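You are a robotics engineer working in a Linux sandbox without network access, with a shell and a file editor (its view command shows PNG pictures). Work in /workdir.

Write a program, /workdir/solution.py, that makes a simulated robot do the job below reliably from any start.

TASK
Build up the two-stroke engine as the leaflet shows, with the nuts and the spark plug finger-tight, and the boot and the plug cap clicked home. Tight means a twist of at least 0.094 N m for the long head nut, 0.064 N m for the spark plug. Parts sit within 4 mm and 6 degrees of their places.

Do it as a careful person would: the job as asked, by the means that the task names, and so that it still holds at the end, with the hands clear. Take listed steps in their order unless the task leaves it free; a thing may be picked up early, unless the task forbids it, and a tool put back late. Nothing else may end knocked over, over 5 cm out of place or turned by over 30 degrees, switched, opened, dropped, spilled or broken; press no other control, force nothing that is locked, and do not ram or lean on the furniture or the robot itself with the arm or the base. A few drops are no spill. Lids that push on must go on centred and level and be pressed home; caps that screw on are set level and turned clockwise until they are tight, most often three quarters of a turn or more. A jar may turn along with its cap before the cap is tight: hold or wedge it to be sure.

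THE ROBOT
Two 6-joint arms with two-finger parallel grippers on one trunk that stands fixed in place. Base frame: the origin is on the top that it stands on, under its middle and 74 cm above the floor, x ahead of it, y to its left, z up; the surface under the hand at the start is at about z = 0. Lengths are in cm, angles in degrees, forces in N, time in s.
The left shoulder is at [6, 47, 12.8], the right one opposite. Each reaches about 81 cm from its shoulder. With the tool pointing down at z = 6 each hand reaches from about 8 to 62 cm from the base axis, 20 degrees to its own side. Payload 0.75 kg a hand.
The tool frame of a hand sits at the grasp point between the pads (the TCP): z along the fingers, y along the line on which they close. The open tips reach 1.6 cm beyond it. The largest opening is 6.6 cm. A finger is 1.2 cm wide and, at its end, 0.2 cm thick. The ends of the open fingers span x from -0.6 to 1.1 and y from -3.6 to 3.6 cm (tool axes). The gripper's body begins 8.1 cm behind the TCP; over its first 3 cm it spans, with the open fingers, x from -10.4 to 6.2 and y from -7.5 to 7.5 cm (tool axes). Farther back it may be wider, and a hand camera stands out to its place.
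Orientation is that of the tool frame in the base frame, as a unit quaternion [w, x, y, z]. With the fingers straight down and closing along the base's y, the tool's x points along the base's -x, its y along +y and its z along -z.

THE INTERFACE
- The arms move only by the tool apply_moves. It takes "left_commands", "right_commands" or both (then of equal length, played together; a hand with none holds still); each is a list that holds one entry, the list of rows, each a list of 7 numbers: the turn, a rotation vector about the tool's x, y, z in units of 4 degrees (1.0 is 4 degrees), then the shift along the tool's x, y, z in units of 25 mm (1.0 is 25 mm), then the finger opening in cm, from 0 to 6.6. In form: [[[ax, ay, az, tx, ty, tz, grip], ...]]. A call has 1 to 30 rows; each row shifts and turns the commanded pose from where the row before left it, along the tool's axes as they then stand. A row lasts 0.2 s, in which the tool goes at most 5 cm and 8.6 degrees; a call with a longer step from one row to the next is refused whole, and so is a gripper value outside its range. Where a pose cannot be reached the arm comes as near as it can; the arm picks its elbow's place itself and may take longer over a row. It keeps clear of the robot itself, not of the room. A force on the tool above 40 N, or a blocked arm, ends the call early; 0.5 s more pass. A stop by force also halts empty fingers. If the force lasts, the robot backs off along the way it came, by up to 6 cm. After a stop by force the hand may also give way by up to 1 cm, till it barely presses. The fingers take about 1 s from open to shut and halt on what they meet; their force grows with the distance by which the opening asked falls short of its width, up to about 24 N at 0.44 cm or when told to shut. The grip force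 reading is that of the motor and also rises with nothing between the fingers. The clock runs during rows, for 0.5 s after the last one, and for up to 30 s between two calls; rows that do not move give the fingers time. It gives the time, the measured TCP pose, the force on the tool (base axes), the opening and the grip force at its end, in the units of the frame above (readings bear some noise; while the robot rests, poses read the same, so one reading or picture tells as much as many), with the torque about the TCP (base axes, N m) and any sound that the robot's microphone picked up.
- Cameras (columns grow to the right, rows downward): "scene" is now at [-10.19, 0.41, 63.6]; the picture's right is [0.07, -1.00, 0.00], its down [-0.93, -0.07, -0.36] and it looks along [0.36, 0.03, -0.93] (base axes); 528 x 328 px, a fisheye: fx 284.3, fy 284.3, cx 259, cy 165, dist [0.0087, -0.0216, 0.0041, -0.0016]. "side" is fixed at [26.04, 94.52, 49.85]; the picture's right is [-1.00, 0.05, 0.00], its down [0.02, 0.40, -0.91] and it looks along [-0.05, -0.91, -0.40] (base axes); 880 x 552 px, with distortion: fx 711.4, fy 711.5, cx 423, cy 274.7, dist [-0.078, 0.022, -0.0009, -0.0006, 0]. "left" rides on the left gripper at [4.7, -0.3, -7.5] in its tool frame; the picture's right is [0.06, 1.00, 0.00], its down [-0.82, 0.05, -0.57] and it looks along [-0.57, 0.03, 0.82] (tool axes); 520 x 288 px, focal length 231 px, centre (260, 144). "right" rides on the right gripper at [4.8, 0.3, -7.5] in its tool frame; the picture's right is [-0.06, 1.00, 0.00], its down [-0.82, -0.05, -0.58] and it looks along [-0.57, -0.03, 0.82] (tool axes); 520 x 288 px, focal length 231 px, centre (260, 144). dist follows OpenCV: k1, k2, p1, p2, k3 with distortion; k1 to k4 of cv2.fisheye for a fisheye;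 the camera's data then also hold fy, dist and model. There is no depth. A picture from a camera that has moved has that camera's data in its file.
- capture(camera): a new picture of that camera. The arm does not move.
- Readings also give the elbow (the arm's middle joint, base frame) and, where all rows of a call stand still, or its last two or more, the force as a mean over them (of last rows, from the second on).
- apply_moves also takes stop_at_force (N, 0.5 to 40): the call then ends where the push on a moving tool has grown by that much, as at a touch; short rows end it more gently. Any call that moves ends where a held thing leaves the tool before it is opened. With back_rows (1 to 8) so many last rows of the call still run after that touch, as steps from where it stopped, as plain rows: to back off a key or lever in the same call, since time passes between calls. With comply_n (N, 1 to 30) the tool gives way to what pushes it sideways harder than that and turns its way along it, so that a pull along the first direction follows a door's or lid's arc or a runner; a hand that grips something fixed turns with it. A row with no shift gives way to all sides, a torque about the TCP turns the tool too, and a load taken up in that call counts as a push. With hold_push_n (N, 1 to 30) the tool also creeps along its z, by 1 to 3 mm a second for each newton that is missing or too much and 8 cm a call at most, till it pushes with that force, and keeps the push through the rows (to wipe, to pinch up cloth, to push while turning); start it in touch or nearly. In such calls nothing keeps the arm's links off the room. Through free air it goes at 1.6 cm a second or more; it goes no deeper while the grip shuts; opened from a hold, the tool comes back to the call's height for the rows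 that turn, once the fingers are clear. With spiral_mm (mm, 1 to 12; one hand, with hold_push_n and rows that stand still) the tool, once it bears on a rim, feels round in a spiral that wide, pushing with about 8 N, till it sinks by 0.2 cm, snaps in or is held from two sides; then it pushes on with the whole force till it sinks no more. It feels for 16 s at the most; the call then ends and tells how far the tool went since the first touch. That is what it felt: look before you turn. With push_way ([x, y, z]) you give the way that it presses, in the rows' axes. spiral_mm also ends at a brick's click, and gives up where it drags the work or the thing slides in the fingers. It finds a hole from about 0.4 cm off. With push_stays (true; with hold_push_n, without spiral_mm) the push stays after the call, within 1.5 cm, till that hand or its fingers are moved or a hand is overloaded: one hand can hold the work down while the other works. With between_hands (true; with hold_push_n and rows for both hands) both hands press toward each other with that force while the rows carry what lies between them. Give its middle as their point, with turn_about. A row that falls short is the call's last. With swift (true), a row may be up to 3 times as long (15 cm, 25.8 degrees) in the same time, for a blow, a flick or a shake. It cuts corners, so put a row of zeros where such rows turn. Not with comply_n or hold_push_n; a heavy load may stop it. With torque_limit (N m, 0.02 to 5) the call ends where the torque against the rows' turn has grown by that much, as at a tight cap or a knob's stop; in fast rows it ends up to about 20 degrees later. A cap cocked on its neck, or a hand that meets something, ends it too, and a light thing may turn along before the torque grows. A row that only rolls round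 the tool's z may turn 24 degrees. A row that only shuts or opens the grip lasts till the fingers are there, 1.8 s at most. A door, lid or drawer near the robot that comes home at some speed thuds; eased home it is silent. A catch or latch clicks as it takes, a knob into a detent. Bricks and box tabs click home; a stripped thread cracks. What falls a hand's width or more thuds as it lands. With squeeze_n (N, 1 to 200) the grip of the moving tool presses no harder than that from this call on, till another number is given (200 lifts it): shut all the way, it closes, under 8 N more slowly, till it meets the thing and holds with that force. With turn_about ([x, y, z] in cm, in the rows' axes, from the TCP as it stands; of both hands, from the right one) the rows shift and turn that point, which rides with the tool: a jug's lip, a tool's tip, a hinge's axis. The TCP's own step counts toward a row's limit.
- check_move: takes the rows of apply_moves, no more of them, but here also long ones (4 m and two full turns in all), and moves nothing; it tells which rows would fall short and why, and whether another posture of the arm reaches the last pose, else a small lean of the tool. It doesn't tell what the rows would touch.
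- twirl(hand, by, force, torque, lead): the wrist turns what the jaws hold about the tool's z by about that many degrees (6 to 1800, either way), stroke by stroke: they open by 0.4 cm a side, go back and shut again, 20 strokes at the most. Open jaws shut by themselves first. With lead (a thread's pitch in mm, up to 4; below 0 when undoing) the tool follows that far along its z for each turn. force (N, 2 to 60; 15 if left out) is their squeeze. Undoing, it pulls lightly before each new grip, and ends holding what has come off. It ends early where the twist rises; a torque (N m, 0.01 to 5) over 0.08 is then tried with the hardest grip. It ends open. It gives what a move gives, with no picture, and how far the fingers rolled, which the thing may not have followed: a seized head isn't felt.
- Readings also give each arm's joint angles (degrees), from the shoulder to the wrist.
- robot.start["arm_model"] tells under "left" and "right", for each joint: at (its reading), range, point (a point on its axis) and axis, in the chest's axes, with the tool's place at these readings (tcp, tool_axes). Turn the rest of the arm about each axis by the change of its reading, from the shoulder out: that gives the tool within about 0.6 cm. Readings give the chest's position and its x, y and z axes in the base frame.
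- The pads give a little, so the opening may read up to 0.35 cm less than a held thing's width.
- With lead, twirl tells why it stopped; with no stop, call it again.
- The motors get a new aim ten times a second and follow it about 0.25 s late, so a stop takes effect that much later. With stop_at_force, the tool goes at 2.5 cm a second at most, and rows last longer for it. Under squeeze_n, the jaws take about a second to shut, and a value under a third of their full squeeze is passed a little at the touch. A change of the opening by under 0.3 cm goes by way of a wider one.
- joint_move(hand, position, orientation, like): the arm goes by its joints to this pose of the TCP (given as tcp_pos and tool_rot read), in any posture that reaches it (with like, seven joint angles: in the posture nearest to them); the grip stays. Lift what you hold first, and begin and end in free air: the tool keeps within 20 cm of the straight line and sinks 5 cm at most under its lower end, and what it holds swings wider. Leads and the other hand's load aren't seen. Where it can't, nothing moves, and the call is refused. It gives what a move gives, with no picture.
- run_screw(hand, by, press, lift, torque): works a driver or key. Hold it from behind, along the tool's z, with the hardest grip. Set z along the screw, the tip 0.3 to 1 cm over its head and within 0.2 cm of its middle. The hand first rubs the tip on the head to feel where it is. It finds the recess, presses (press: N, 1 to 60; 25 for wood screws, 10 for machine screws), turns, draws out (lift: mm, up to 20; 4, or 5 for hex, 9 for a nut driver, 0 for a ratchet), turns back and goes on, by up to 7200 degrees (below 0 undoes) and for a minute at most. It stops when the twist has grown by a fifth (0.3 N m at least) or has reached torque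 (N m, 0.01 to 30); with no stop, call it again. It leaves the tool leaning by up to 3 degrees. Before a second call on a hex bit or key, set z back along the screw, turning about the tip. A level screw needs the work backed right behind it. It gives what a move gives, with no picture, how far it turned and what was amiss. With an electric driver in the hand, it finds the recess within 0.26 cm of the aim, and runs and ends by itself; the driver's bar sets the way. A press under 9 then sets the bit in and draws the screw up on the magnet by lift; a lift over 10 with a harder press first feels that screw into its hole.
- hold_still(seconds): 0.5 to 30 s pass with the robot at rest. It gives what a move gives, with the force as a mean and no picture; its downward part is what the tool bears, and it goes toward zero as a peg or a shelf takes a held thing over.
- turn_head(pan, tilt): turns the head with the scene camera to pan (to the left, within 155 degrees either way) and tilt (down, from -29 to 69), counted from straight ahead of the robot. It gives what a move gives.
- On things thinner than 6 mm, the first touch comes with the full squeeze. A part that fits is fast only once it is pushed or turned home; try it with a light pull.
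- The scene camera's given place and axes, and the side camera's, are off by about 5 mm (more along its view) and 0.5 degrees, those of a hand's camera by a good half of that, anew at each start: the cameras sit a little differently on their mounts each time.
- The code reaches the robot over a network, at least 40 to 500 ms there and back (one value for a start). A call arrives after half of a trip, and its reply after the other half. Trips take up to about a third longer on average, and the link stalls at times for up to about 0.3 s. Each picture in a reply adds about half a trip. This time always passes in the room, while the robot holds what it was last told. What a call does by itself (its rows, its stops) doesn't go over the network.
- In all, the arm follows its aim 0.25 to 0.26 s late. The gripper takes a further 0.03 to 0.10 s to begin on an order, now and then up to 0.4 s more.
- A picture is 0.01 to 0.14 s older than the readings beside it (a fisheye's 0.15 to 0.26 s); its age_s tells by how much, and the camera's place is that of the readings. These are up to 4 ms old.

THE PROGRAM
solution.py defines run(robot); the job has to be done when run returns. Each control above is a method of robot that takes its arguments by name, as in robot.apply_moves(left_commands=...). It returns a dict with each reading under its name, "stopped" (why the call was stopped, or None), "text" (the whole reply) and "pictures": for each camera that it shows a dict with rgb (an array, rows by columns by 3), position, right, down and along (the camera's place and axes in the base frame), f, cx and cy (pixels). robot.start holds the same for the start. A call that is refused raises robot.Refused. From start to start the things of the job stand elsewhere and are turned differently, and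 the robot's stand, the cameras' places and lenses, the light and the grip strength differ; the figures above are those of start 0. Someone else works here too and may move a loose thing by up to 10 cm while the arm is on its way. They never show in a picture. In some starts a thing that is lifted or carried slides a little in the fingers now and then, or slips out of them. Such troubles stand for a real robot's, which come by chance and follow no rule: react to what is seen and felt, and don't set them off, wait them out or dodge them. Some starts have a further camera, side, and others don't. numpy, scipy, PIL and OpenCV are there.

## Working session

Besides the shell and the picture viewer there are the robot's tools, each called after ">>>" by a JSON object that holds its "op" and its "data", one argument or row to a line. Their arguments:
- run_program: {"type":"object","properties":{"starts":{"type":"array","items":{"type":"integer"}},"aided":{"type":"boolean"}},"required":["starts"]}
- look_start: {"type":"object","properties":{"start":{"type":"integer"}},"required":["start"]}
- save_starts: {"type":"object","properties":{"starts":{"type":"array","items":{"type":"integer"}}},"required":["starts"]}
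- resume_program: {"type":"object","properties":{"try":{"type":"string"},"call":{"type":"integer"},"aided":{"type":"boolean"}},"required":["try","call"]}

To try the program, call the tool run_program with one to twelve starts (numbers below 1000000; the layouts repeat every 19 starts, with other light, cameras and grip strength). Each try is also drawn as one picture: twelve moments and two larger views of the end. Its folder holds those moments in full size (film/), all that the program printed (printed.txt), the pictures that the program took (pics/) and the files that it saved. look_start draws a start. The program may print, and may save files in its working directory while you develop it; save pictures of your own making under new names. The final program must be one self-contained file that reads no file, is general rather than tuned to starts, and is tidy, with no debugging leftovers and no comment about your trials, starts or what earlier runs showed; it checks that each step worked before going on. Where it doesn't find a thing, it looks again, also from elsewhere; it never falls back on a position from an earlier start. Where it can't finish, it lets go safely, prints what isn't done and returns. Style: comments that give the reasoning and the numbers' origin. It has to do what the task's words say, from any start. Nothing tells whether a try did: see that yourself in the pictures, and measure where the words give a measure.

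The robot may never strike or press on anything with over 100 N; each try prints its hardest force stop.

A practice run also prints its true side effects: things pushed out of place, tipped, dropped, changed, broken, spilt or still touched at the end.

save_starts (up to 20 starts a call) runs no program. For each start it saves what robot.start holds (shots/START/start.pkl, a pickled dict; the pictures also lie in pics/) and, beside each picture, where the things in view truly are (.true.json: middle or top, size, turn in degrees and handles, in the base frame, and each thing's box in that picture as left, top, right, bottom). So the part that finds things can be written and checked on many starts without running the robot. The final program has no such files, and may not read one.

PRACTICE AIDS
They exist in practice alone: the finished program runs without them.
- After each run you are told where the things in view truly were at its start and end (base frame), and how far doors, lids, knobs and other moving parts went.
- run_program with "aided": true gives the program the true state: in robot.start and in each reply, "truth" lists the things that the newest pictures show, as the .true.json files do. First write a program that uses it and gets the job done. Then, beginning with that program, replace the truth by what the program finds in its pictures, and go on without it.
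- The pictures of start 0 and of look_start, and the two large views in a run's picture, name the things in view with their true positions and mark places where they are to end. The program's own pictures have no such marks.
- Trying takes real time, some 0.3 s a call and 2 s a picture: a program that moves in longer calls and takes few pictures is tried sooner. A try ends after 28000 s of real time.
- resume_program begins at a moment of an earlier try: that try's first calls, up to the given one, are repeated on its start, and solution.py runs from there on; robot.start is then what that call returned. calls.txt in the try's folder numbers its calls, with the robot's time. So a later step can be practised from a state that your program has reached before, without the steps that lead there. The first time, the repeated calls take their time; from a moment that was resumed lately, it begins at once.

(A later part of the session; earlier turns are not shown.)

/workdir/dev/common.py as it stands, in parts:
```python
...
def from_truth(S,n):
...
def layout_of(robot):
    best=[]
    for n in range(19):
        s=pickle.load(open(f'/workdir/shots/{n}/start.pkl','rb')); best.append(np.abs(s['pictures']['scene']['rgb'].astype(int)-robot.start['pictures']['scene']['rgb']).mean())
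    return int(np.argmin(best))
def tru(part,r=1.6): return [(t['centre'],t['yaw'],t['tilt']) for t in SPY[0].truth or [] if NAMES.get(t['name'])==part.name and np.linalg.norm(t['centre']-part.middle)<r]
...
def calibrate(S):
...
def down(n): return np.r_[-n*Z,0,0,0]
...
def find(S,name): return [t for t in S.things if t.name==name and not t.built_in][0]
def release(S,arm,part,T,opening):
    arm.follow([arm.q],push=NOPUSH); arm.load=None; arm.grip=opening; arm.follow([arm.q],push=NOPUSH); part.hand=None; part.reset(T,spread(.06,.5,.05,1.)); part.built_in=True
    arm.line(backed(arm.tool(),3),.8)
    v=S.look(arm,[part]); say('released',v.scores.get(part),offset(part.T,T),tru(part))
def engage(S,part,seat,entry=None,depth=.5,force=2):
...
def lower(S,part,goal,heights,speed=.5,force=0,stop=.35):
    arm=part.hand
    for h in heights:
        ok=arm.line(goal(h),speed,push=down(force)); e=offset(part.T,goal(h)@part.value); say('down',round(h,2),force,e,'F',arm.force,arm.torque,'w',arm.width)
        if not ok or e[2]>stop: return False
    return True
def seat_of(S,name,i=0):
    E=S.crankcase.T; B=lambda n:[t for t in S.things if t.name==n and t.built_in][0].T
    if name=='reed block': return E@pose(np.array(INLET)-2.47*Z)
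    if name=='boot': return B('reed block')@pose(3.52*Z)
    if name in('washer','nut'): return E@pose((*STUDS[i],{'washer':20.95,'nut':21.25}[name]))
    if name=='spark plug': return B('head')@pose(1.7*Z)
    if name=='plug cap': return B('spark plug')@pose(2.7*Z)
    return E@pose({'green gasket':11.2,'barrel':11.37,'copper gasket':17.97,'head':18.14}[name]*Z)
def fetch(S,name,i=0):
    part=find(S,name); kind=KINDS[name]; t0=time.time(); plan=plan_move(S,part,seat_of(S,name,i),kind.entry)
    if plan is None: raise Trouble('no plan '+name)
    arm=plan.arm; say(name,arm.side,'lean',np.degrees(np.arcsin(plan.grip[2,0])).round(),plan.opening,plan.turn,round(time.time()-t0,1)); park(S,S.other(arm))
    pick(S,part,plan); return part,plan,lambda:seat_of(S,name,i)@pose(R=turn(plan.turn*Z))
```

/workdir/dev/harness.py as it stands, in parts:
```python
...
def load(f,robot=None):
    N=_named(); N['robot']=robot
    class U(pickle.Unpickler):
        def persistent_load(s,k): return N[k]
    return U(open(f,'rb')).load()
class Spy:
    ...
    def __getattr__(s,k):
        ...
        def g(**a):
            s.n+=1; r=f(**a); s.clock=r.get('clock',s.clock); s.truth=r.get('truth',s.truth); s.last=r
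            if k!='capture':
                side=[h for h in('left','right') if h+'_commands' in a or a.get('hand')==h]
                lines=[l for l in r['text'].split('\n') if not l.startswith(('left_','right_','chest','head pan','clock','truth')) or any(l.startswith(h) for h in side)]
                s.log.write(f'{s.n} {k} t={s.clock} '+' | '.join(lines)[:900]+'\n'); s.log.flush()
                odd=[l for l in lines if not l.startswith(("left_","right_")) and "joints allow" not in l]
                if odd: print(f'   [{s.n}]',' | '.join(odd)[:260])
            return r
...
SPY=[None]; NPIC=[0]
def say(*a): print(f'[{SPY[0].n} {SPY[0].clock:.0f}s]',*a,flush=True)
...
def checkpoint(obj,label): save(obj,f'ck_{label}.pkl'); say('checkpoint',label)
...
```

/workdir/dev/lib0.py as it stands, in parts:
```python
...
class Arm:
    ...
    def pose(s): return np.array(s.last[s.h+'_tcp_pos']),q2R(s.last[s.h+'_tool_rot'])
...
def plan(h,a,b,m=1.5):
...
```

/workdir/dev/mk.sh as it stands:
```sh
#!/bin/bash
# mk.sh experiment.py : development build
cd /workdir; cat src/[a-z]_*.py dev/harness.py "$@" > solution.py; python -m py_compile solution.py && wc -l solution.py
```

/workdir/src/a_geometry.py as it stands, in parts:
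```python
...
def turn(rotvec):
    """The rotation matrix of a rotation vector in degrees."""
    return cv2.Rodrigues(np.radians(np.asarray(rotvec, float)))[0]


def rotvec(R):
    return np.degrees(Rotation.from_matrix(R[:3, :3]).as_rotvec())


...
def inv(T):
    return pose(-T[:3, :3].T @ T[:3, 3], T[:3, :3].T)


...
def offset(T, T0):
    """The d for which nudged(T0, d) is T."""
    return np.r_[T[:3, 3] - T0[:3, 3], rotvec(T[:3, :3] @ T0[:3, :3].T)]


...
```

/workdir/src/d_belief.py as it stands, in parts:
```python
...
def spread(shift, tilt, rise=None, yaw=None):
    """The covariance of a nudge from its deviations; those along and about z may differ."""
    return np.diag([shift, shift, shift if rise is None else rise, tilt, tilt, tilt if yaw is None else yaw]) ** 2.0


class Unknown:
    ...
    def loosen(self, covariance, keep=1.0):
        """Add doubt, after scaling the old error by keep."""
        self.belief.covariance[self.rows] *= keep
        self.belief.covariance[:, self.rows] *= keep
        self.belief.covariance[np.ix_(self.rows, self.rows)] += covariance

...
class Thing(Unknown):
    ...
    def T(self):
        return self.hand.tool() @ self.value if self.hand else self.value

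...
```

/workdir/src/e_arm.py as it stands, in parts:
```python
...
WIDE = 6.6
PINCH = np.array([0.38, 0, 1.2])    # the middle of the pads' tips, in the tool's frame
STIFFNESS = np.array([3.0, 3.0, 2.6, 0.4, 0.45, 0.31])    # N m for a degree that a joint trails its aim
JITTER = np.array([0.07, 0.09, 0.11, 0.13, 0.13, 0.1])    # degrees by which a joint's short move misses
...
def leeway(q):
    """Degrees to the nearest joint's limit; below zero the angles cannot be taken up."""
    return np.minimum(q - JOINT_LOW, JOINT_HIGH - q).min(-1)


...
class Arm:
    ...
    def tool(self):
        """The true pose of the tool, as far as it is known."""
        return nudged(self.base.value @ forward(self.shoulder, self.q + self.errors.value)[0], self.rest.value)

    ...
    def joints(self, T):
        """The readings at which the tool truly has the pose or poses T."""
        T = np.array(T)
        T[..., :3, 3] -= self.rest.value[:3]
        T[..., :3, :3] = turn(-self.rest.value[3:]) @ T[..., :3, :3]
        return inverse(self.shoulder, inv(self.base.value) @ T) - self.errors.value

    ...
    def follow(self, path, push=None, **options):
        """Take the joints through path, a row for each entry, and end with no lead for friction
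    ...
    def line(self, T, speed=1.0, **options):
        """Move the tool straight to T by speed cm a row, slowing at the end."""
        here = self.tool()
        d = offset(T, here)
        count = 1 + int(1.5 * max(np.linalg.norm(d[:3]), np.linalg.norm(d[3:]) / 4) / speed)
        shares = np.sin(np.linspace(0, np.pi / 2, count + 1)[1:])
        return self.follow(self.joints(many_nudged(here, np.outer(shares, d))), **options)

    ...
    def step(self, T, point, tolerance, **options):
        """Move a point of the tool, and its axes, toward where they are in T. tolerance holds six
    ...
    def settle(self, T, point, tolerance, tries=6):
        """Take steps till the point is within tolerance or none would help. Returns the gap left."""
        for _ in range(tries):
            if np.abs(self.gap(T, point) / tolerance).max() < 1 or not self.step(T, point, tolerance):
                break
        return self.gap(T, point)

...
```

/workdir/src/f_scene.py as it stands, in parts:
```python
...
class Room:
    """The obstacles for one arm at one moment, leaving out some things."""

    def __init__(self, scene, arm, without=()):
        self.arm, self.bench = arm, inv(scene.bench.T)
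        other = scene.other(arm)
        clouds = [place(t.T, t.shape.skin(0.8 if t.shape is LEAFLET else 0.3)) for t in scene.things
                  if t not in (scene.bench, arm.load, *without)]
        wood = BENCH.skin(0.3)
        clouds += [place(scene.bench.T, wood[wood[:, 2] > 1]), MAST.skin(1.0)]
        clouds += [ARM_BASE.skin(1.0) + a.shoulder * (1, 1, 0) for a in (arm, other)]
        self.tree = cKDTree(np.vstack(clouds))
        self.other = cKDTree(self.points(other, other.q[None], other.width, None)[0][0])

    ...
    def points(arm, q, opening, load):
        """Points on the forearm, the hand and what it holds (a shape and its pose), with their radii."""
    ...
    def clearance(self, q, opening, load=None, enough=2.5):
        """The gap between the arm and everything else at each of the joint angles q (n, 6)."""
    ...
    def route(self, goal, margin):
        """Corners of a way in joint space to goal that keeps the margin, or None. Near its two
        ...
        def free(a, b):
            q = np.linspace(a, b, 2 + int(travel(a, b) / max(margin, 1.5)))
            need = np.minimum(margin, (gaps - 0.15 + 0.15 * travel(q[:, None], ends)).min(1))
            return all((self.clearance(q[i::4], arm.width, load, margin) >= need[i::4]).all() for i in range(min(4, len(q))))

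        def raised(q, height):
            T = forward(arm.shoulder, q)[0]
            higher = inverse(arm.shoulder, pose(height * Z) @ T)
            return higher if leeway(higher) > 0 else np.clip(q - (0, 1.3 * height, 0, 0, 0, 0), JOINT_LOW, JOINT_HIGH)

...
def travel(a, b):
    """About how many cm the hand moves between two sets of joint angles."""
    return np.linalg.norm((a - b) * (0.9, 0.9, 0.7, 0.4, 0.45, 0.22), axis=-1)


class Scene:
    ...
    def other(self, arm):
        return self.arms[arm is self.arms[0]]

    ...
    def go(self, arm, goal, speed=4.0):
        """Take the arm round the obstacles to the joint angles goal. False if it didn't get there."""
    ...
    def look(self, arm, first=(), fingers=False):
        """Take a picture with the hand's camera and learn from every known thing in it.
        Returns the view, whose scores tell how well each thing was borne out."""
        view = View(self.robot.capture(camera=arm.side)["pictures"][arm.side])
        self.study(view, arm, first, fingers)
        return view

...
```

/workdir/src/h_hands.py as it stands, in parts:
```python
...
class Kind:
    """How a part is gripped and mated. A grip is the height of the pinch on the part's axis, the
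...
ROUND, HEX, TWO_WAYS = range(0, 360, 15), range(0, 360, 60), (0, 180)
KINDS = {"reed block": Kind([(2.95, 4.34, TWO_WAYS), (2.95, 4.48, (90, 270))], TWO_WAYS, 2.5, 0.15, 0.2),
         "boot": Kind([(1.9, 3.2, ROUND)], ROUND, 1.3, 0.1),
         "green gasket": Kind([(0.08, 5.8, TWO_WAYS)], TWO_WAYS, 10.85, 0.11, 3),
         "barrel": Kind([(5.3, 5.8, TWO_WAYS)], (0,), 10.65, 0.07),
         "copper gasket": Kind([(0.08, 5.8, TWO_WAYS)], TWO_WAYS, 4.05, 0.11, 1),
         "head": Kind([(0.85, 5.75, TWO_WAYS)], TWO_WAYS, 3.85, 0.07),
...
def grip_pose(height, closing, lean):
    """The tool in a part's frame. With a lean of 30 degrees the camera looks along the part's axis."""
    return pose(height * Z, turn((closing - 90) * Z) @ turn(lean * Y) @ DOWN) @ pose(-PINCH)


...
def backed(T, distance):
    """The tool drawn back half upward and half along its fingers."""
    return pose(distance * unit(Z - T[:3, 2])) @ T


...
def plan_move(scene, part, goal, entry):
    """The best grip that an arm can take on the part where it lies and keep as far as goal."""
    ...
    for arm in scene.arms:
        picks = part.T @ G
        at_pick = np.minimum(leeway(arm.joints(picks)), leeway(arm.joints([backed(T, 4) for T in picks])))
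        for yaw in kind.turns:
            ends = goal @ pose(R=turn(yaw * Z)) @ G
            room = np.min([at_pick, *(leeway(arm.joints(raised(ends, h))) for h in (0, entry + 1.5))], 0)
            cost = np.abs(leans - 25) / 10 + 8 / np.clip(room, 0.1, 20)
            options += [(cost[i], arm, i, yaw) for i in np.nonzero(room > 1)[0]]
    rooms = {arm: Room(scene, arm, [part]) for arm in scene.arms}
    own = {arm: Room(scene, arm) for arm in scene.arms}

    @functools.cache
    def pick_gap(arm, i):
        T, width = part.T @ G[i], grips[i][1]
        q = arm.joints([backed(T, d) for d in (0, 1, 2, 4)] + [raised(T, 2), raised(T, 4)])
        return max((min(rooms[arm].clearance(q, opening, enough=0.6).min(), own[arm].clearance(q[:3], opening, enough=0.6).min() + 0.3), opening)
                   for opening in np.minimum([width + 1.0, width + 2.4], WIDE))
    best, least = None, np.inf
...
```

```bash
cd /workdir; sed -i 's/ and "joints allow" not in l\]/ and "joints allow" not in l and "stops so far" not in l]/' dev/harness.py; for s in 2 5 8 12; do echo "== $s"; grep -v "stops so far: [0-9]*, the hardest at [0-9]* N$" runs/008_start$s/printed.txt | grep -A26 "ENGAGE reed" | grep -v "hover\|line miss\|settled\|above\|lift miss\|checkpoint" | cut -c1-200; done; grep -h "ENGAGE barrel" -B8 -A8 runs/008_start5/printed.txt | grep -v "stops so" | cut -c1-220;  grep -n "snap" runs/006_start*/replies.txt | cut -c1-250
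```

```text
== 2
[45 139s] ENGAGE reed block 0 1 [-0.02 -0.08 -0.07  0.37  0.15 -0.04] -> [ 0.07 -0.01 -0.36  1.17  0.02 -0.28] dq [-0.06  0.78 -0.01  0.5  -0.11 -0.01] F [-3.   6.1 -2.1]
[46 141s] down 0.2 0 [ 0.14 -0.04  0.28  0.03 -0.12  0.15] F [-2.3  9.3  2.8] [-0.17 -0.01  0.01] w 4.29
[50 146s] released 0.8147031060588622 [ 0.02  0.03 -0.06  0.25 -0.25  0.04] [([19.5, 10.0, 8.7], -90.0, 0)]
[50 146s] boot left lean 25.0 5.6 0 0.9
[55 161s] width 3.18 30.6 of 3.2
[64 182s] ENGAGE boot 0 1 [ 0.01  0.01  0.1  -0.06  0.08  0.33] -> [ 0.02  0.1  -0.31  0.42  0.46  1.91] dq [-0.01  0.98  0.01  0.09  0.12 -1.73] F [-0.1  4.1 -0.3]
   [65] heard: snap
[65 184s] down 0.3 0 [ 0.08 -0.07  0.07 -0.14 -0.25 -0.07] F [-0.1  1.5 -0.2] [-0.07  0.13 -0.03] w 3.18
[66 185s] down 0.1 5 [ 0.08 -0.08  0.22 -0.39 -0.05  0.26] F [ 0.  -1.9 10.2] [-0.04  0.03  0.1 ] w 3.18
[67 186s] down 0.1 10 [ 0.03 -0.07  0.17 -0.48  0.17  0.43] F [ 2.8 -4.6 14. ] [-0.28 -0.18 -0.2 ] w 3.17
[68 187s] down 0.1 15 [-0.23  0.18 -0.45  0.68  0.83  0.75] F [ 1.3 -4.5 16.1] [-0.14 -0.27 -0.08] w 3.08
[69 189s] down 0.1 20 [-0.32  0.2  -0.56  0.62  1.45  1.06] F [ 4.2 -7.8 24.2] [-0.09 -0.08 -0.03] w 3.07
[70 190s] down 0.1 25 [-0.39  0.26 -0.66  0.73  1.77  1.08] F [  4.9 -13.7  24.4] [-0.3  -0.38 -0.28] w 3.07
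[71 192s] down 0.1 30 [-0.5   0.33 -0.83  0.72  2.25  1.65] F [  5.  -13.   34.8] [-0.43 -0.11 -0.04] w 3.07
[72 192s] seen True 0.4183241119903467 [-0.41  0.33 -0.76 -0.93  2.92  1.94] [([19.4, 10.0, 11.5], -97.0, 0)]
[76 198s] released 0.7054627742049933 [ 0.01  0.02  0.1   0.14 -0.37 -0.02] [([19.4, 9.9, 11.5], -97.0, 0)]
[76 198s] green gasket left lean 20.0 6.6 180 0.4
== 5
[41 137s] ENGAGE reed block 0 2 [-0.05 -0.06  0.03  0.22 -0.19  0.04] -> [-0.07 -0.13 -0.39  0.51  0.44 -0.37] dq [ 0.13  1.08  0.02 -0.57 -0.18  0.91] F [-1.3 -0.3 -0.3]
[42 139s] down 0.2 0 [ 0.02 -0.06  0.02  0.07  0.09 -0.06] F [ 3.6 -2.5  0.2] [0.06 0.16 0.03] w 4.3
[46 145s] released 0.8411790043160469 [-0.02 -0.06 -0.01  0.14  0.25  0.02] [([29.6, 14.9, 8.7], 90.0, 0)]
[46 145s] boot left lean 25.0 5.6 0 0.6
[52 164s] width 3.05 31.4 of 3.2
[60 186s] ENGAGE boot 0 0 [-0.05 -0.02 -0.04 -0.15 -0.12 -0.04] -> [-0.01  0.07 -0.5  -0.1   0.52 -1.54] dq [ 0.13  1.1  -0.06  0.05  0.1   1.75] F [ 2.8 -2.7  0.5]
[61 188s] down 0.3 0 [-0.04  0.    0.14 -0.23  0.1  -0.27] F [-0.1  0.5  1.7] [-0.07  0.06 -0.08] w 3.05
   [62] heard: snap
[62 189s] down 0.1 5 [ 0.02  0.02  0.25  0.04 -0.36 -0.46] F [ 3.3 -1.9 12.6] [-0.05  0.3  -0.23] w 3.05
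[63 191s] down 0.1 10 [ 0.02  0.01  0.23 -0.05 -0.49 -0.41] F [ 0.2 -1.2 19.7] [ 0.01  0.54 -0.09] w 3.05
[64 192s] down 0.1 15 [ 0.05  0.01  0.2   0.16 -0.92 -0.44] F [-1.6  1.1 28.6] [ 0.07  0.58 -0.22] w 3.05
   [65] stops so far: 1, the hardest at 40 N | stopped in row 3 (left hand): the force on the tool passed its limit at 40 N (the readings are from after the stop); the commanded pose is now the measur
[65 194s] down 0.1 20 [ 0.08  0.03  0.23  0.21 -1.02 -0.51] F [ 2.9 -1.4  2.5] [ 0.13  0.   -0.04] w 3.05
[66 195s] down 0.1 25 [ 0.14  0.05  0.09  0.88 -2.17 -1.42] F [-11.2   5.2  32. ] [0.02 0.52 0.05] w 3.05
   [67] stops so far: 2, the hardest at 41 N | stopped in row 3 (left hand): the force on the tool passed its limit at 41 N (the readings are from after the stop); the commanded pose is now the measur
[67 197s] down 0.1 30 [ 0.22  0.1   0.01  1.36 -3.15 -2.1 ] F [ 2.9 -1.2  2.7] [ 0.18 -0.07 -0.07] w 3.05
[68 197s] seen True 0.8242600369504915 [ 0.19  0.11  0.37  1.5  -2.15 -1.51] [([29.6, 14.9, 11.5], 86.0, 0)]
[72 204s] released 0.7574870487406551 [ 0.    0.01  0.11 -0.24 -0.16  0.02] [([29.5, 14.8, 11.5], 86.0, 0)]
[72 204s] green gasket left lean 20.0 6.6 180 0.3
== 8
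[40 123s] ENGAGE reed block 0 1 [-0.02  0.06  0.01  0.04 -0.08 -0.03] -> [ 0.24 -0.15 -0.1  -0.08 -0.14  0.04] dq [ 0.02  0.75 -0.21 -0.23 -0.61  0.29] F [-0.4  1.4  1.1]
[41 125s]    again [ 0.26 -0.17 -0.11 -0.25 -0.28  0.21] F [-1.5  0.1  5.9]
[45 132s] ENGAGE reed block 1 2 [ 0.07  0.01 -0.02  0.18  0.02  0.12] -> [ 0.06 -0.09 -0.27  0.4   0.35 -0.19] dq [-0.06  0.75 -0.06 -0.17 -0.18  0.42] F [ 1.5 -0.6 -0.5]
[46 134s]    again [-0.09  0.19 -0.65  0.86  0.51 -0.23] F [-3.5  3.1 -1.5]
[47 136s] down 0.2 0 [ 0.06 -0.08  0.11 -0.12 -0.14  0.21] F [ 0.3 -2.1 -0.7] [0.1  0.   0.02] w 4.28
[51 141s] released 0.8269499250330614 [ 0.06 -0.02 -0.    0.21 -0.19  0.62] [([34.5, 14.9, 8.7], -89.0, 0)]
[51 141s] boot left lean 25.0 4.2 195 0.9
[57 161s] width 3.18 33.2 of 3.2
[66 182s] ENGAGE boot 0 2 [-0.03  0.03 -0.09  0.19  0.19 -1.01] -> [ 0.05 -0.04 -0.29 -0.16  0.22 -2.2 ] dq [-0.02  0.57 -0.03  0.06 -0.3   1.38] F [-4.2  3.7 -2.1]
[67 184s]    again [ 0.06  0.12 -0.73  0.39  0.42 -2.16] F [-4.   2.5 -1.5]
[68 186s] down 0.3 0 [ 0.11 -0.04  0.24 -0.21 -0.3   0.12] F [ 5.1 -2.4  2.4] [0.2  0.06 0.  ] w 3.18
   [69] heard: snap
[69 188s] down 0.1 5 [ 0.09  0.02  0.31 -0.14 -0.41 -0.05] F [-5.3  3.8  8.4] [-0.25  0.1   0.07] w 3.18
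[70 189s] down 0.1 10 [ 0.11  0.02  0.29  0.01 -0.72 -0.22] F [-4.3  4.4 16.3] [-0.14  0.4  -0.02] w 3.18
[71 191s] down 0.1 15 [ 0.18  0.04  0.11  0.22 -1.13 -0.16] F [-5.2  4.5 22.6] [-0.11  0.46 -0.12] w 3.18
[72 192s] down 0.1 20 [ 0.25  0.05 -0.1   0.66 -1.76 -0.53] F [-2.7  0.  31.1] [ 0.03  0.55 -0.08] w 3.19
[73 194s] down 0.1 25 [ 0.54  0.13 -1.09  1.61 -2.24 -1.14] F [ 2.2 -2.4 31.8] [-0.15  0.39 -0.16] w 3.19
[74 196s] down 0.1 30 [ 0.6   0.12 -1.13  2.   -3.16 -1.66] F [-1.2 -1.8 38.3] [-0.01  0.22 -0.21] w 3.19
[75 196s] seen True 0.38804366702112003 [ 0.54  0.27 -0.97  0.73 -2.48 -1.7 ] [([34.6, 14.9, 11.5], 106.0, 0)]
[79 203s] released 0.645333284751443 [ 0.04 -0.05  0.09 -0.02  0.14 -0.01] [([34.6, 14.8, 11.5], 106.0, 0)]
[79 203s] green gasket left lean 20.0 6.6 0 0.5
== 12
[46 144s] ENGAGE reed block 0 1 [-0.04  0.05 -0.04  0.49  0.27 -0.16] -> [-0.04 -0.04 -0.45 -0.06 -0.09 -0.3 ] dq [-0.    0.27  1.19 -0.89 -1.89  1.31] F [1. 0. 0.]
[47 146s] down 0.2 0 [-0.05  0.04  0.11 -0.02 -0.06 -0.23] F [ 0.2 -0.4 -0.1] [ 0.02  0.03 -0.09] w 4.31
[51 151s] released 0.8391284632265098 [ 0.03 -0.06 -0.04  0.25 -0.15 -0.02] [([29.4, 9.9, 8.7], 90.0, 0)]
[51 151s] boot left lean 25.0 5.6 0 0.4
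[57 173s] width 3.16 21.3 of 3.2
[70 198s] ENGAGE boot 0 6 [0.06 0.03 0.01 0.24 0.22 1.33] -> [-0.07  0.08 -0.13  0.41  0.9   2.19] dq [-0.01  0.43  0.   -0.34  0.21 -0.76] F [-0.9  3.2  0.4]
[71 200s]    again [-0.12  0.1  -0.69  0.92  0.71  3.93] F [-1.1  0.9 -0.6]
[72 202s] down 0.3 0 [-0.01 -0.08  0.22 -0.07  0.05 -0.07] F [ 0.7 -2.9  2.2] [0.13 0.05 0.02] w 3.17
   [73] heard: snap
[73 203s] down 0.1 5 [ 0.01 -0.01  0.28 -0.43  0.12  0.05] F [-2.   2.8  5.5] [-0.24 -0.22  0.03] w 3.15
[74 205s] down 0.1 10 [-0.04  0.05  0.04 -0.17  0.52  0.27] F [ 3.1 -5.  12.7] [-0.12 -0.17  0.05] w 3.13
[75 206s] down 0.1 15 [-0.09  0.12 -0.04 -0.22  0.84  0.84] F [ 5.7 -6.4 17.1] [-0.56 -0.27 -0.1 ] w 3.12
[76 207s] down 0.1 20 [-0.23  0.26 -0.3   0.16  1.3   0.58] F [ 3.6 -5.4 22.3] [-0.6  -0.33 -0.13] w 3.06
[77 209s] down 0.1 25 [-0.63  0.58 -1.08  1.28  2.68  1.49] F [ 5.  -6.1 26.6] [-0.51 -0.16  0.  ] w 3.05
[78 211s] down 0.1 30 [-0.63  0.6  -1.09  1.18  2.86  1.68] F [ 6.8 -9.6 32.2] [-0.43 -0.37  0.  ] w 3.05
[79 211s] seen True 0.42669154764831085 [-0.68  0.44 -0.85  2.92  4.77  1.66] [([29.4, 10.0, 11.5], 81.0, 0)]
   [80] heard: pop
[83 217s] released 0.7006884209267048 [-0.08  0.14  0.12 -0.64  0.01 -0.04] [([29.4, 10.1, 11.5], 81.0, 0)]
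[83 217s] green gasket left lean 20.0 6.6 180 0.6
[106 300s] above 0.45 0.7402565268466832 None [-0.12 -0.25  0.12 -0.47  0.12 -0.23] [([29.3, 5.5, 26.0], -90.0, 0)] [29.43  5.49 26.03]
[113 314s] ENGAGE barrel 0 6 [-0.09  0.02 -0.06 -0.05  0.52 -0.02] -> [ 0.02 -0.1  -0.36  0.43  0.69 -0.47] dq [-0.    0.7   0.02 -0.01 -0.1   0.52] F [ 3.2 -3.8 -2.5]
[114 318s] down 7 0 [ 0.1  -0.12  0.01 -0.12 -0.06 -0.  ] F [ 2.2 -2.4 -3.4] [ 0.05 -0.04  0.04] w 5.8
[115 320s] down 4.5 0 [ 0.06 -0.14  0.35 -0.46 -0.14  0.04] F [ 1.9 -0.3 -2.8] [-0.02  0.08 -0.17] w 5.8
[116 324s] down 2 0 [ 0.   -0.14  0.35 -0.49 -0.05  0.06] F [-1.2  2.  -5.4] [-0.12 -0.01 -0.06] w 5.8
[117 326s] down 0 0 [ 0.06 -0.13  0.25 -0.42 -0.17  0.09] F [-0.3  2.5 -4.3] [ 0.04  0.14 -0.17] w 5.8
runs/006_start12/replies.txt:93:116 apply_moves t=248.2 left_tcp_pos: [30.64, 10.72, 12.47] | left_tool_rot: [-0.215, -0.083, 0.973, -0.002] | left_wrist_force: [-0.4, 0.8, 3.9] | left_ft_torque: [-0.08, -0.07, 0.04] | left_grip_width: 3.07 | left_gr
runs/006_start2/replies.txt:84:108 apply_moves t=243.5 left_tcp_pos: [18.7, 10.03, 12.54] | left_tool_rot: [0.068, 0.942, -0.25, 0.215] | left_wrist_force: [0.7, 1.2, 3.1] | left_ft_torque: [-0.06, 0.02, -0.1] | left_grip_width: 3.17 | left_grasp_for
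```

```bash
cd /workdir
cat > dev/t.py <<'E'
exec(open('dev/dv.py').read()); exec(open('dev/harness.py').read()); exec(open('dev/common.py').read())
for s in (2,8,12):
    S=load(f'runs/008_start{s}/ck_green0.pkl'); part=find(S,'barrel'); plan=plan_move(S,part,seat_of(S,'barrel'),10.65); arm=plan.arm
    R=Room(S,arm); g=arm.joints(backed(part.T@plan.grip,3)); print(s,arm.width,R.clearance(np.array([arm.q,g]),arm.width,None,5),arm.q,g)
    print([R.clearance(arm.joints(raised(arm.tool(),h))[None],arm.width,None,5)[0].round(2) for h in range(10)])
    print([R.clearance(arm.joints(raised(backed(part.T@plan.grip,3),h))[None],arm.width,None,5)[0].round(2) for h in range(10)])
S=load(f'runs/008_start5/ck_copper0.pkl'); part=find(S,'head'); print(part.T)
for arm in S.arms:
  for closing in (0,180):
    for lean in range(-60,61,10):
        G=grip_pose(.85,closing,lean); print(arm.side,closing,lean,leeway(arm.joints(part.T@G)).round(),[leeway(arm.joints(raised(seat_of(S,'head')@pose(R=turn(y*Z))@G,5))).round() for y in (0,180)],Room(S,arm,[part]).clearance(arm.joints(part.T@G)[None],6.6)) if arm.side=='right' else 0
E
python dev/t.py
```

```text
2 6.6 [0.8  1.22] [ -70.38    7.74   91.14   -7.82   61.45 -158.93] [-62.38  44.51  45.25   2.15  93.81  26.55]
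[np.float64(0.8), np.float64(0.8), np.float64(0.8), np.float64(0.78), np.float64(0.89), np.float64(1.38), np.float64(1.84), np.float64(2.42), np.float64(3.2), np.float64(4.07)]
[np.float64(1.22), np.float64(1.59), np.float64(1.61), np.float64(1.61), np.float64(1.61), np.float64(1.85), np.float64(2.4), np.float64(3.13), np.float64(3.32), np.float64(3.3)]
8 6.61 [0.85 1.05] [ -47.37   15.26   80.24  -16.77   72.04 -139.12] [-33.77  -0.1  118.78  16.38  43.14 132.21]
[np.float64(0.85), np.float64(0.85), np.float64(0.84), np.float64(0.85), np.float64(0.89), np.float64(1.43), np.float64(1.88), np.float64(2.4), np.float64(3.12), np.float64(3.95)]
[np.float64(1.05), np.float64(2.03), np.float64(3.02), np.float64(4.02), np.float64(5.0), np.float64(5.0), np.float64(5.0), np.float64(5.0), np.float64(5.0), np.float64(5.0)]
12 6.6 [0.66 1.02] [ -57.9    17.78   77.3    -9.18   71.27 -140.69] [-26.07  17.31  95.68 -24.32  63.81 -93.18]
[np.float64(0.66), np.float64(0.66), np.float64(0.67), np.float64(0.66), np.float64(0.78), np.float64(1.11), np.float64(1.55), np.float64(2.17), np.float64(2.99), np.float64(3.9)]
[np.float64(1.02), np.float64(2.0), np.float64(2.98), np.float64(3.98), np.float64(4.97), np.float64(5.0), np.float64(5.0), np.float64(5.0), np.float64(5.0), np.float64(5.0)]
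[[ -1.    -0.05   0.    46.58]
 [  0.05  -1.     0.   -32.7 ]
 [  0.     0.     1.    -0.  ]
 [  0.     0.     0.     1.  ]]
right 0 -60 31.0 [np.float64(-35.0), np.float64(23.0)] [-0.16]
right 0 -50 39.0 [np.float64(-30.0), np.float64(33.0)] [0.13]
right 0 -40 42.0 [np.float64(-24.0), np.float64(38.0)] [0.14]
right 0 -30 39.0 [np.float64(-18.0), np.float64(22.0)] [0.18]
right 0 -20 38.0 [np.float64(-17.0), np.float64(-9.0)] [0.22]
right 0 -10 40.0 [np.float64(-17.0), np.float64(-17.0)] [0.29]
right 0 0 43.0 [np.float64(-17.0), np.float64(-17.0)] [0.28]
right 0 10 40.0 [np.float64(-17.0), np.float64(-17.0)] [0.18]
right 0 20 36.0 [np.float64(2.0), np.float64(-17.0)] [0.09]
right 0 30 32.0 [np.float64(19.0), np.float64(-17.0)] [-0.05]
right 0 40 26.0 [np.float64(26.0), np.float64(-24.0)] [-0.75]
right 0 50 21.0 [np.float64(32.0), np.float64(-30.0)] [-0.72]
right 0 60 15.0 [np.float64(22.0), np.float64(-35.0)] [-3.49]
right 180 -60 16.0 [np.float64(23.0), np.float64(-35.0)] [-0.62]
right 180 -50 22.0 [np.float64(33.0), np.float64(-30.0)] [-0.6]
right 180 -40 27.0 [np.float64(38.0), np.float64(-24.0)] [-0.49]
right 180 -30 33.0 [np.float64(22.0), np.float64(-18.0)] [0.13]
right 180 -20 37.0 [np.float64(-9.0), np.float64(-17.0)] [0.21]
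right 180 -10 41.0 [np.float64(-17.0), np.float64(-17.0)] [0.29]
right 180 0 43.0 [np.float64(-17.0), np.float64(-17.0)] [0.35]
right 180 10 40.0 [np.float64(-17.0), np.float64(-17.0)] [0.29]
right 180 20 38.0 [np.float64(-17.0), np.float64(2.0)] [0.22]
right 180 30 39.0 [np.float64(-17.0), np.float64(19.0)] [0.18]
right 180 40 42.0 [np.float64(-24.0), np.float64(26.0)] [0.14]
right 180 50 38.0 [np.float64(-30.0), np.float64(32.0)] [-0.44]
right 180 60 34.0 [np.float64(-35.0), np.float64(22.0)] [-3.39]
```

```bash
cd /workdir; python - <<'E'
s=open('src/f_scene.py').read()
s=s.replace('''    """The obstacles for one arm at one moment, leaving out some things."""

    def __init__(self, scene, arm, without=()):''','''    """The obstacles for one arm at one moment, leaving out some things and, if alone, the other arm."""

    def __init__(self, scene, arm, without=(), alone=False):''')
s=s.replace("self.other = cKDTree(self.points(other, other.q[None], other.width, None)[0][0])","self.other = cKDTree(self.points(other, other.q[None], other.width, None)[0][0] + 1000 * alone * Z)")
s=s.replace("(gaps - 0.15 + 0.15 * travel(q[:, None], ends)).min(1))","(gaps - 0.25 + 0.2 * np.maximum(travel(q[:, None], ends) - 7, 0)).min(1))")
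open('src/f_scene.py','w').write(s)
s=open('src/h_hands.py').read()
s=s.replace("Room(scene, arm, [part]) for","Room(scene, arm, [part], True) for").replace("Room(scene, arm) for","Room(scene, arm, alone=True) for")
s=s.replace('"boot": Kind([(1.9, 3.2, ROUND)], ROUND, 1.3, 0.1)','"boot": Kind([(1.9, 3.2, ROUND)], ROUND, 0.95, 0.1)')
open('src/h_hands.py','w').write(s)
s=open('src/e_arm.py').read()
s=s.replace("[3.0, 3.0, 2.6, 0.4, 0.45, 0.31]","[3.6, 3.6, 3.2, 0.45, 0.55, 0.31]")
open('src/e_arm.py','w').write(s)
s=open('dev/common.py').read()
s=s.replace("pose(3.52*Z)","pose(3.85*Z)")
s+='''
def about_axis(T,deg,rise=0): return T@pose(rise*Z,turn(deg*Z))@inv(T)
def plan_turn(S,part,height):
    best=None; az=np.arange(0,360,5); O=pose(part.T[:3,3])
    for arm in S.arms:
        room=Room(S,arm,[part],True)
        for lean in (0,-10,10,-20,20,-30,30):
            q=arm.joints([O@grip_pose(height,a,lean) for a in az]); ok=leeway(q)>3
            if not ok.any(): continue
            ok[ok]=room.clearance(q[ok],2.4,enough=.5)>.15
            smooth=np.abs(q-np.roll(q,1,0)).max(1)<25
            for i in np.nonzero(ok)[0]:
                n=0
                while n<40 and ok[(i-n-1)%72] and smooth[(i-n)%72]: n+=1
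                sc=min(n*5,185)-abs(lean)*2+leeway(q[(i-np.arange(n+1))%72]).mean()*.2
                if best is None or sc>best[0]: best=(sc,arm,lean,az[i],n*5)
    return best
def twist(arm,axis,deg,push,pitch=0,rate=7,**o):
    T=arm.tool(); n=1+int(abs(deg)/rate); q0=arm.q
    path=arm.joints([about_axis(axis,-a,-pitch*a/360)@T for a in np.linspace(0,deg,n+1)[1:]])
    ok=arm.follow(path,push=down(push),**o); return ok,path[-1]-arm.q,-rotvec(arm.tool()@inv(T))[2]
'''
open('dev/common.py','w').write(s)
E
cat > dev/x1.py <<'E'
def run(robot):
    robot=SPY[0]=Spy(robot); n=layout_of(robot); S=Scene(robot); from_truth(S,n); calibrate(S); checkpoint(S,'cal')
    for name,i in [(k,0) for k in('reed block','boot','green gasket','barrel','copper gasket','head')]+[('washer',i) for i in range(4)]:
        part,plan,seat=fetch(S,name,i); arm=plan.arm; kind=KINDS[name]
        goal=engage(S,part,seat,depth=.4 if name=='washer' else .5)
        H={'reed block':[.2],'boot':[],'green gasket':[7,3],'barrel':[7,4.5,2,0],'copper gasket':[1],'head':[2,0],'washer':[.3]}[name]
        ok=lower(S,part,goal,H)
        if name=='boot':
            for f in (4,8,12):
                lower(S,part,goal,[0],force=f)
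                if 'snap' in robot.last['text']: break
        release(S,arm,part,seat(),min(WIDE,plan.width+1.0)); checkpoint(S,name.split()[0]+str(i))
    part,plan,seat=fetch(S,'nut',0); arm=plan.arm; goal=lambda h:raised(seat(),h)@inv(part.value); entry=.8; tol=np.array((.025,.025,.12,.8,.8,4))
    S.go(arm,arm.joints(goal(entry+1.5)),3)
    for h in (1.5,.45):
        if h<1: arm.line(goal(entry+h),.5)
        part.loosen(spread(.02,.3)); v=S.look(arm); say('above',h,v.scores.get(part),v.scores.get(S.crankcase),offset(part.T,raised(seat(),entry+h)),tru(part),part.middle)
    say('settled',arm.settle(goal(entry+.2),part.value[:3,3],tol)); checkpoint((S,part,plan),'nutabove')
    for f in (0,3,6):
        arm.step(goal(entry-.4),part.value[:3,3],tol*(1,1,2,1.5,1.5,1.5),push=down(f)); say('press',f,offset(part.T,seat()),arm.force)
    part.loosen(spread(.03,1.5)); v=S.look(arm); say('   look',v.scores.get(part),offset(part.T,seat()),tru(part),part.middle)
    for k in range(2):
        say('twist',twist(arm,seat(),15,4,rate=4),offset(part.T,seat()),arm.force,arm.torque,arm.width)
    part.loosen(spread(.03,1.5)); v=S.look(arm); say('   look',v.scores.get(part),offset(part.T,seat()),tru(part),part.middle)
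    release(S,arm,part,part.T,2.4); checkpoint((S,part),'nutset'); say(plan_turn(S,part,1.2))
E
dev/mk.sh dev/common.py dev/x1.py; cat > dev/t.py <<'E'
exec(open('dev/dv.py').read()); exec(open('dev/harness.py').read()); exec(open('dev/common.py').read())
for s in (2,8,12):
    S=load(f'runs/008_start{s}/ck_green0.pkl'); part=find(S,'barrel'); plan=plan_move(S,part,seat_of(S,'barrel'),10.65); arm=plan.arm
    R=Room(S,arm); g=arm.joints(backed(part.T@plan.grip,3)); t0=time.time(); print(s,R.route(g,1.5),time.time()-t0)
    for name in ('head','washer','nut'):
        part=find(S,name); p=plan_move(S,part,seat_of(S,name),KINDS[name].entry); print(name,p and (p.arm.side,np.degrees(np.arcsin(p.grip[2,0])),p.opening))
    part.value=seat_of(S,'nut'); print(plan_turn(S,part,1.2))
E
python dev/t.py
```

```text
1268 solution.py
2 [array([ -70.38,    7.74,   91.14,   -7.82,   61.45, -158.93]), array([ -70.38,    8.44,   69.05,   -6.92,   82.66, -161.79]), array([-62.38,  30.21,  45.25,   2.15,  93.81,  26.55]), array([-62.38,  44.51,  45.25,   2.15,  93.81,  26.55])] 0.4816625118255615
head ('right', np.float64(25.0), np.float64(6.6))
washer ('right', np.float64(24.999999999999996), np.float64(2.49))
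nut None
(np.float64(189.62599514060665), <__main__.Arm object at 0x7ffbdb124ad0>, 0, np.int64(75), 200)
8 [array([ -47.37,   15.26,   80.24,  -16.77,   72.04, -139.12]), array([ -47.37,   17.72,   55.34,  -15.96,   93.59, -145.46]), array([-33.77,  -4.  , 112.94,  14.06,  52.55, 135.65]), array([-33.77,  -0.1 , 118.78,  16.38,  43.14, 132.21])] 0.4266977310180664
head ('right', np.float64(29.999999999999996), np.float64(6.6))
washer ('left', np.float64(25.0), np.float64(3.8899999999999997))
nut ('right', np.float64(-39.99999999999999), np.float64(2.29))
(np.float64(187.93528705591075), <__main__.Arm object at 0x7ffbdb326e90>, 0, np.int64(85), 200)
12 [array([ -57.9 ,   17.78,   77.3 ,   -9.18,   71.27, -140.69]), array([ -57.9 ,   20.6 ,   51.71,   -8.71,   93.75, -144.24]), array([-26.07,  14.27,  90.11, -22.91,  71.69, -96.9 ]), array([-26.07,  17.31,  95.68, -24.32,  63.81, -93.18])] 0.2535214424133301
head ('right', np.float64(25.0), np.float64(6.6))
washer ('right', np.float64(25.0), np.float64(2.49))
nut ('right', np.float64(39.99999999999999), np.float64(3.69))
(np.float64(186.09938062065822), <__main__.Arm object at 0x7ffbdb34eb10>, 0, np.int64(200), 200)
```

```bash
cd /workdir; python - <<'E'
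s=open('dev/common.py').read()
s=s.replace("""    part=find(S,name); kind=KINDS[name]; t0=time.time(); plan=plan_move(S,part,seat_of(S,name,i),kind.entry)
""","""    kind=KINDS[name]; t0=time.time()
    for part in [t for t in S.things if t.name==name and not t.built_in]:
        plan=plan_move(S,part,seat_of(S,name,i),kind.entry)
        if plan: break
""")
open('dev/common.py','w').write(s)
E
dev/mk.sh dev/common.py dev/x1.py
```

```text
1271 solution.py
```

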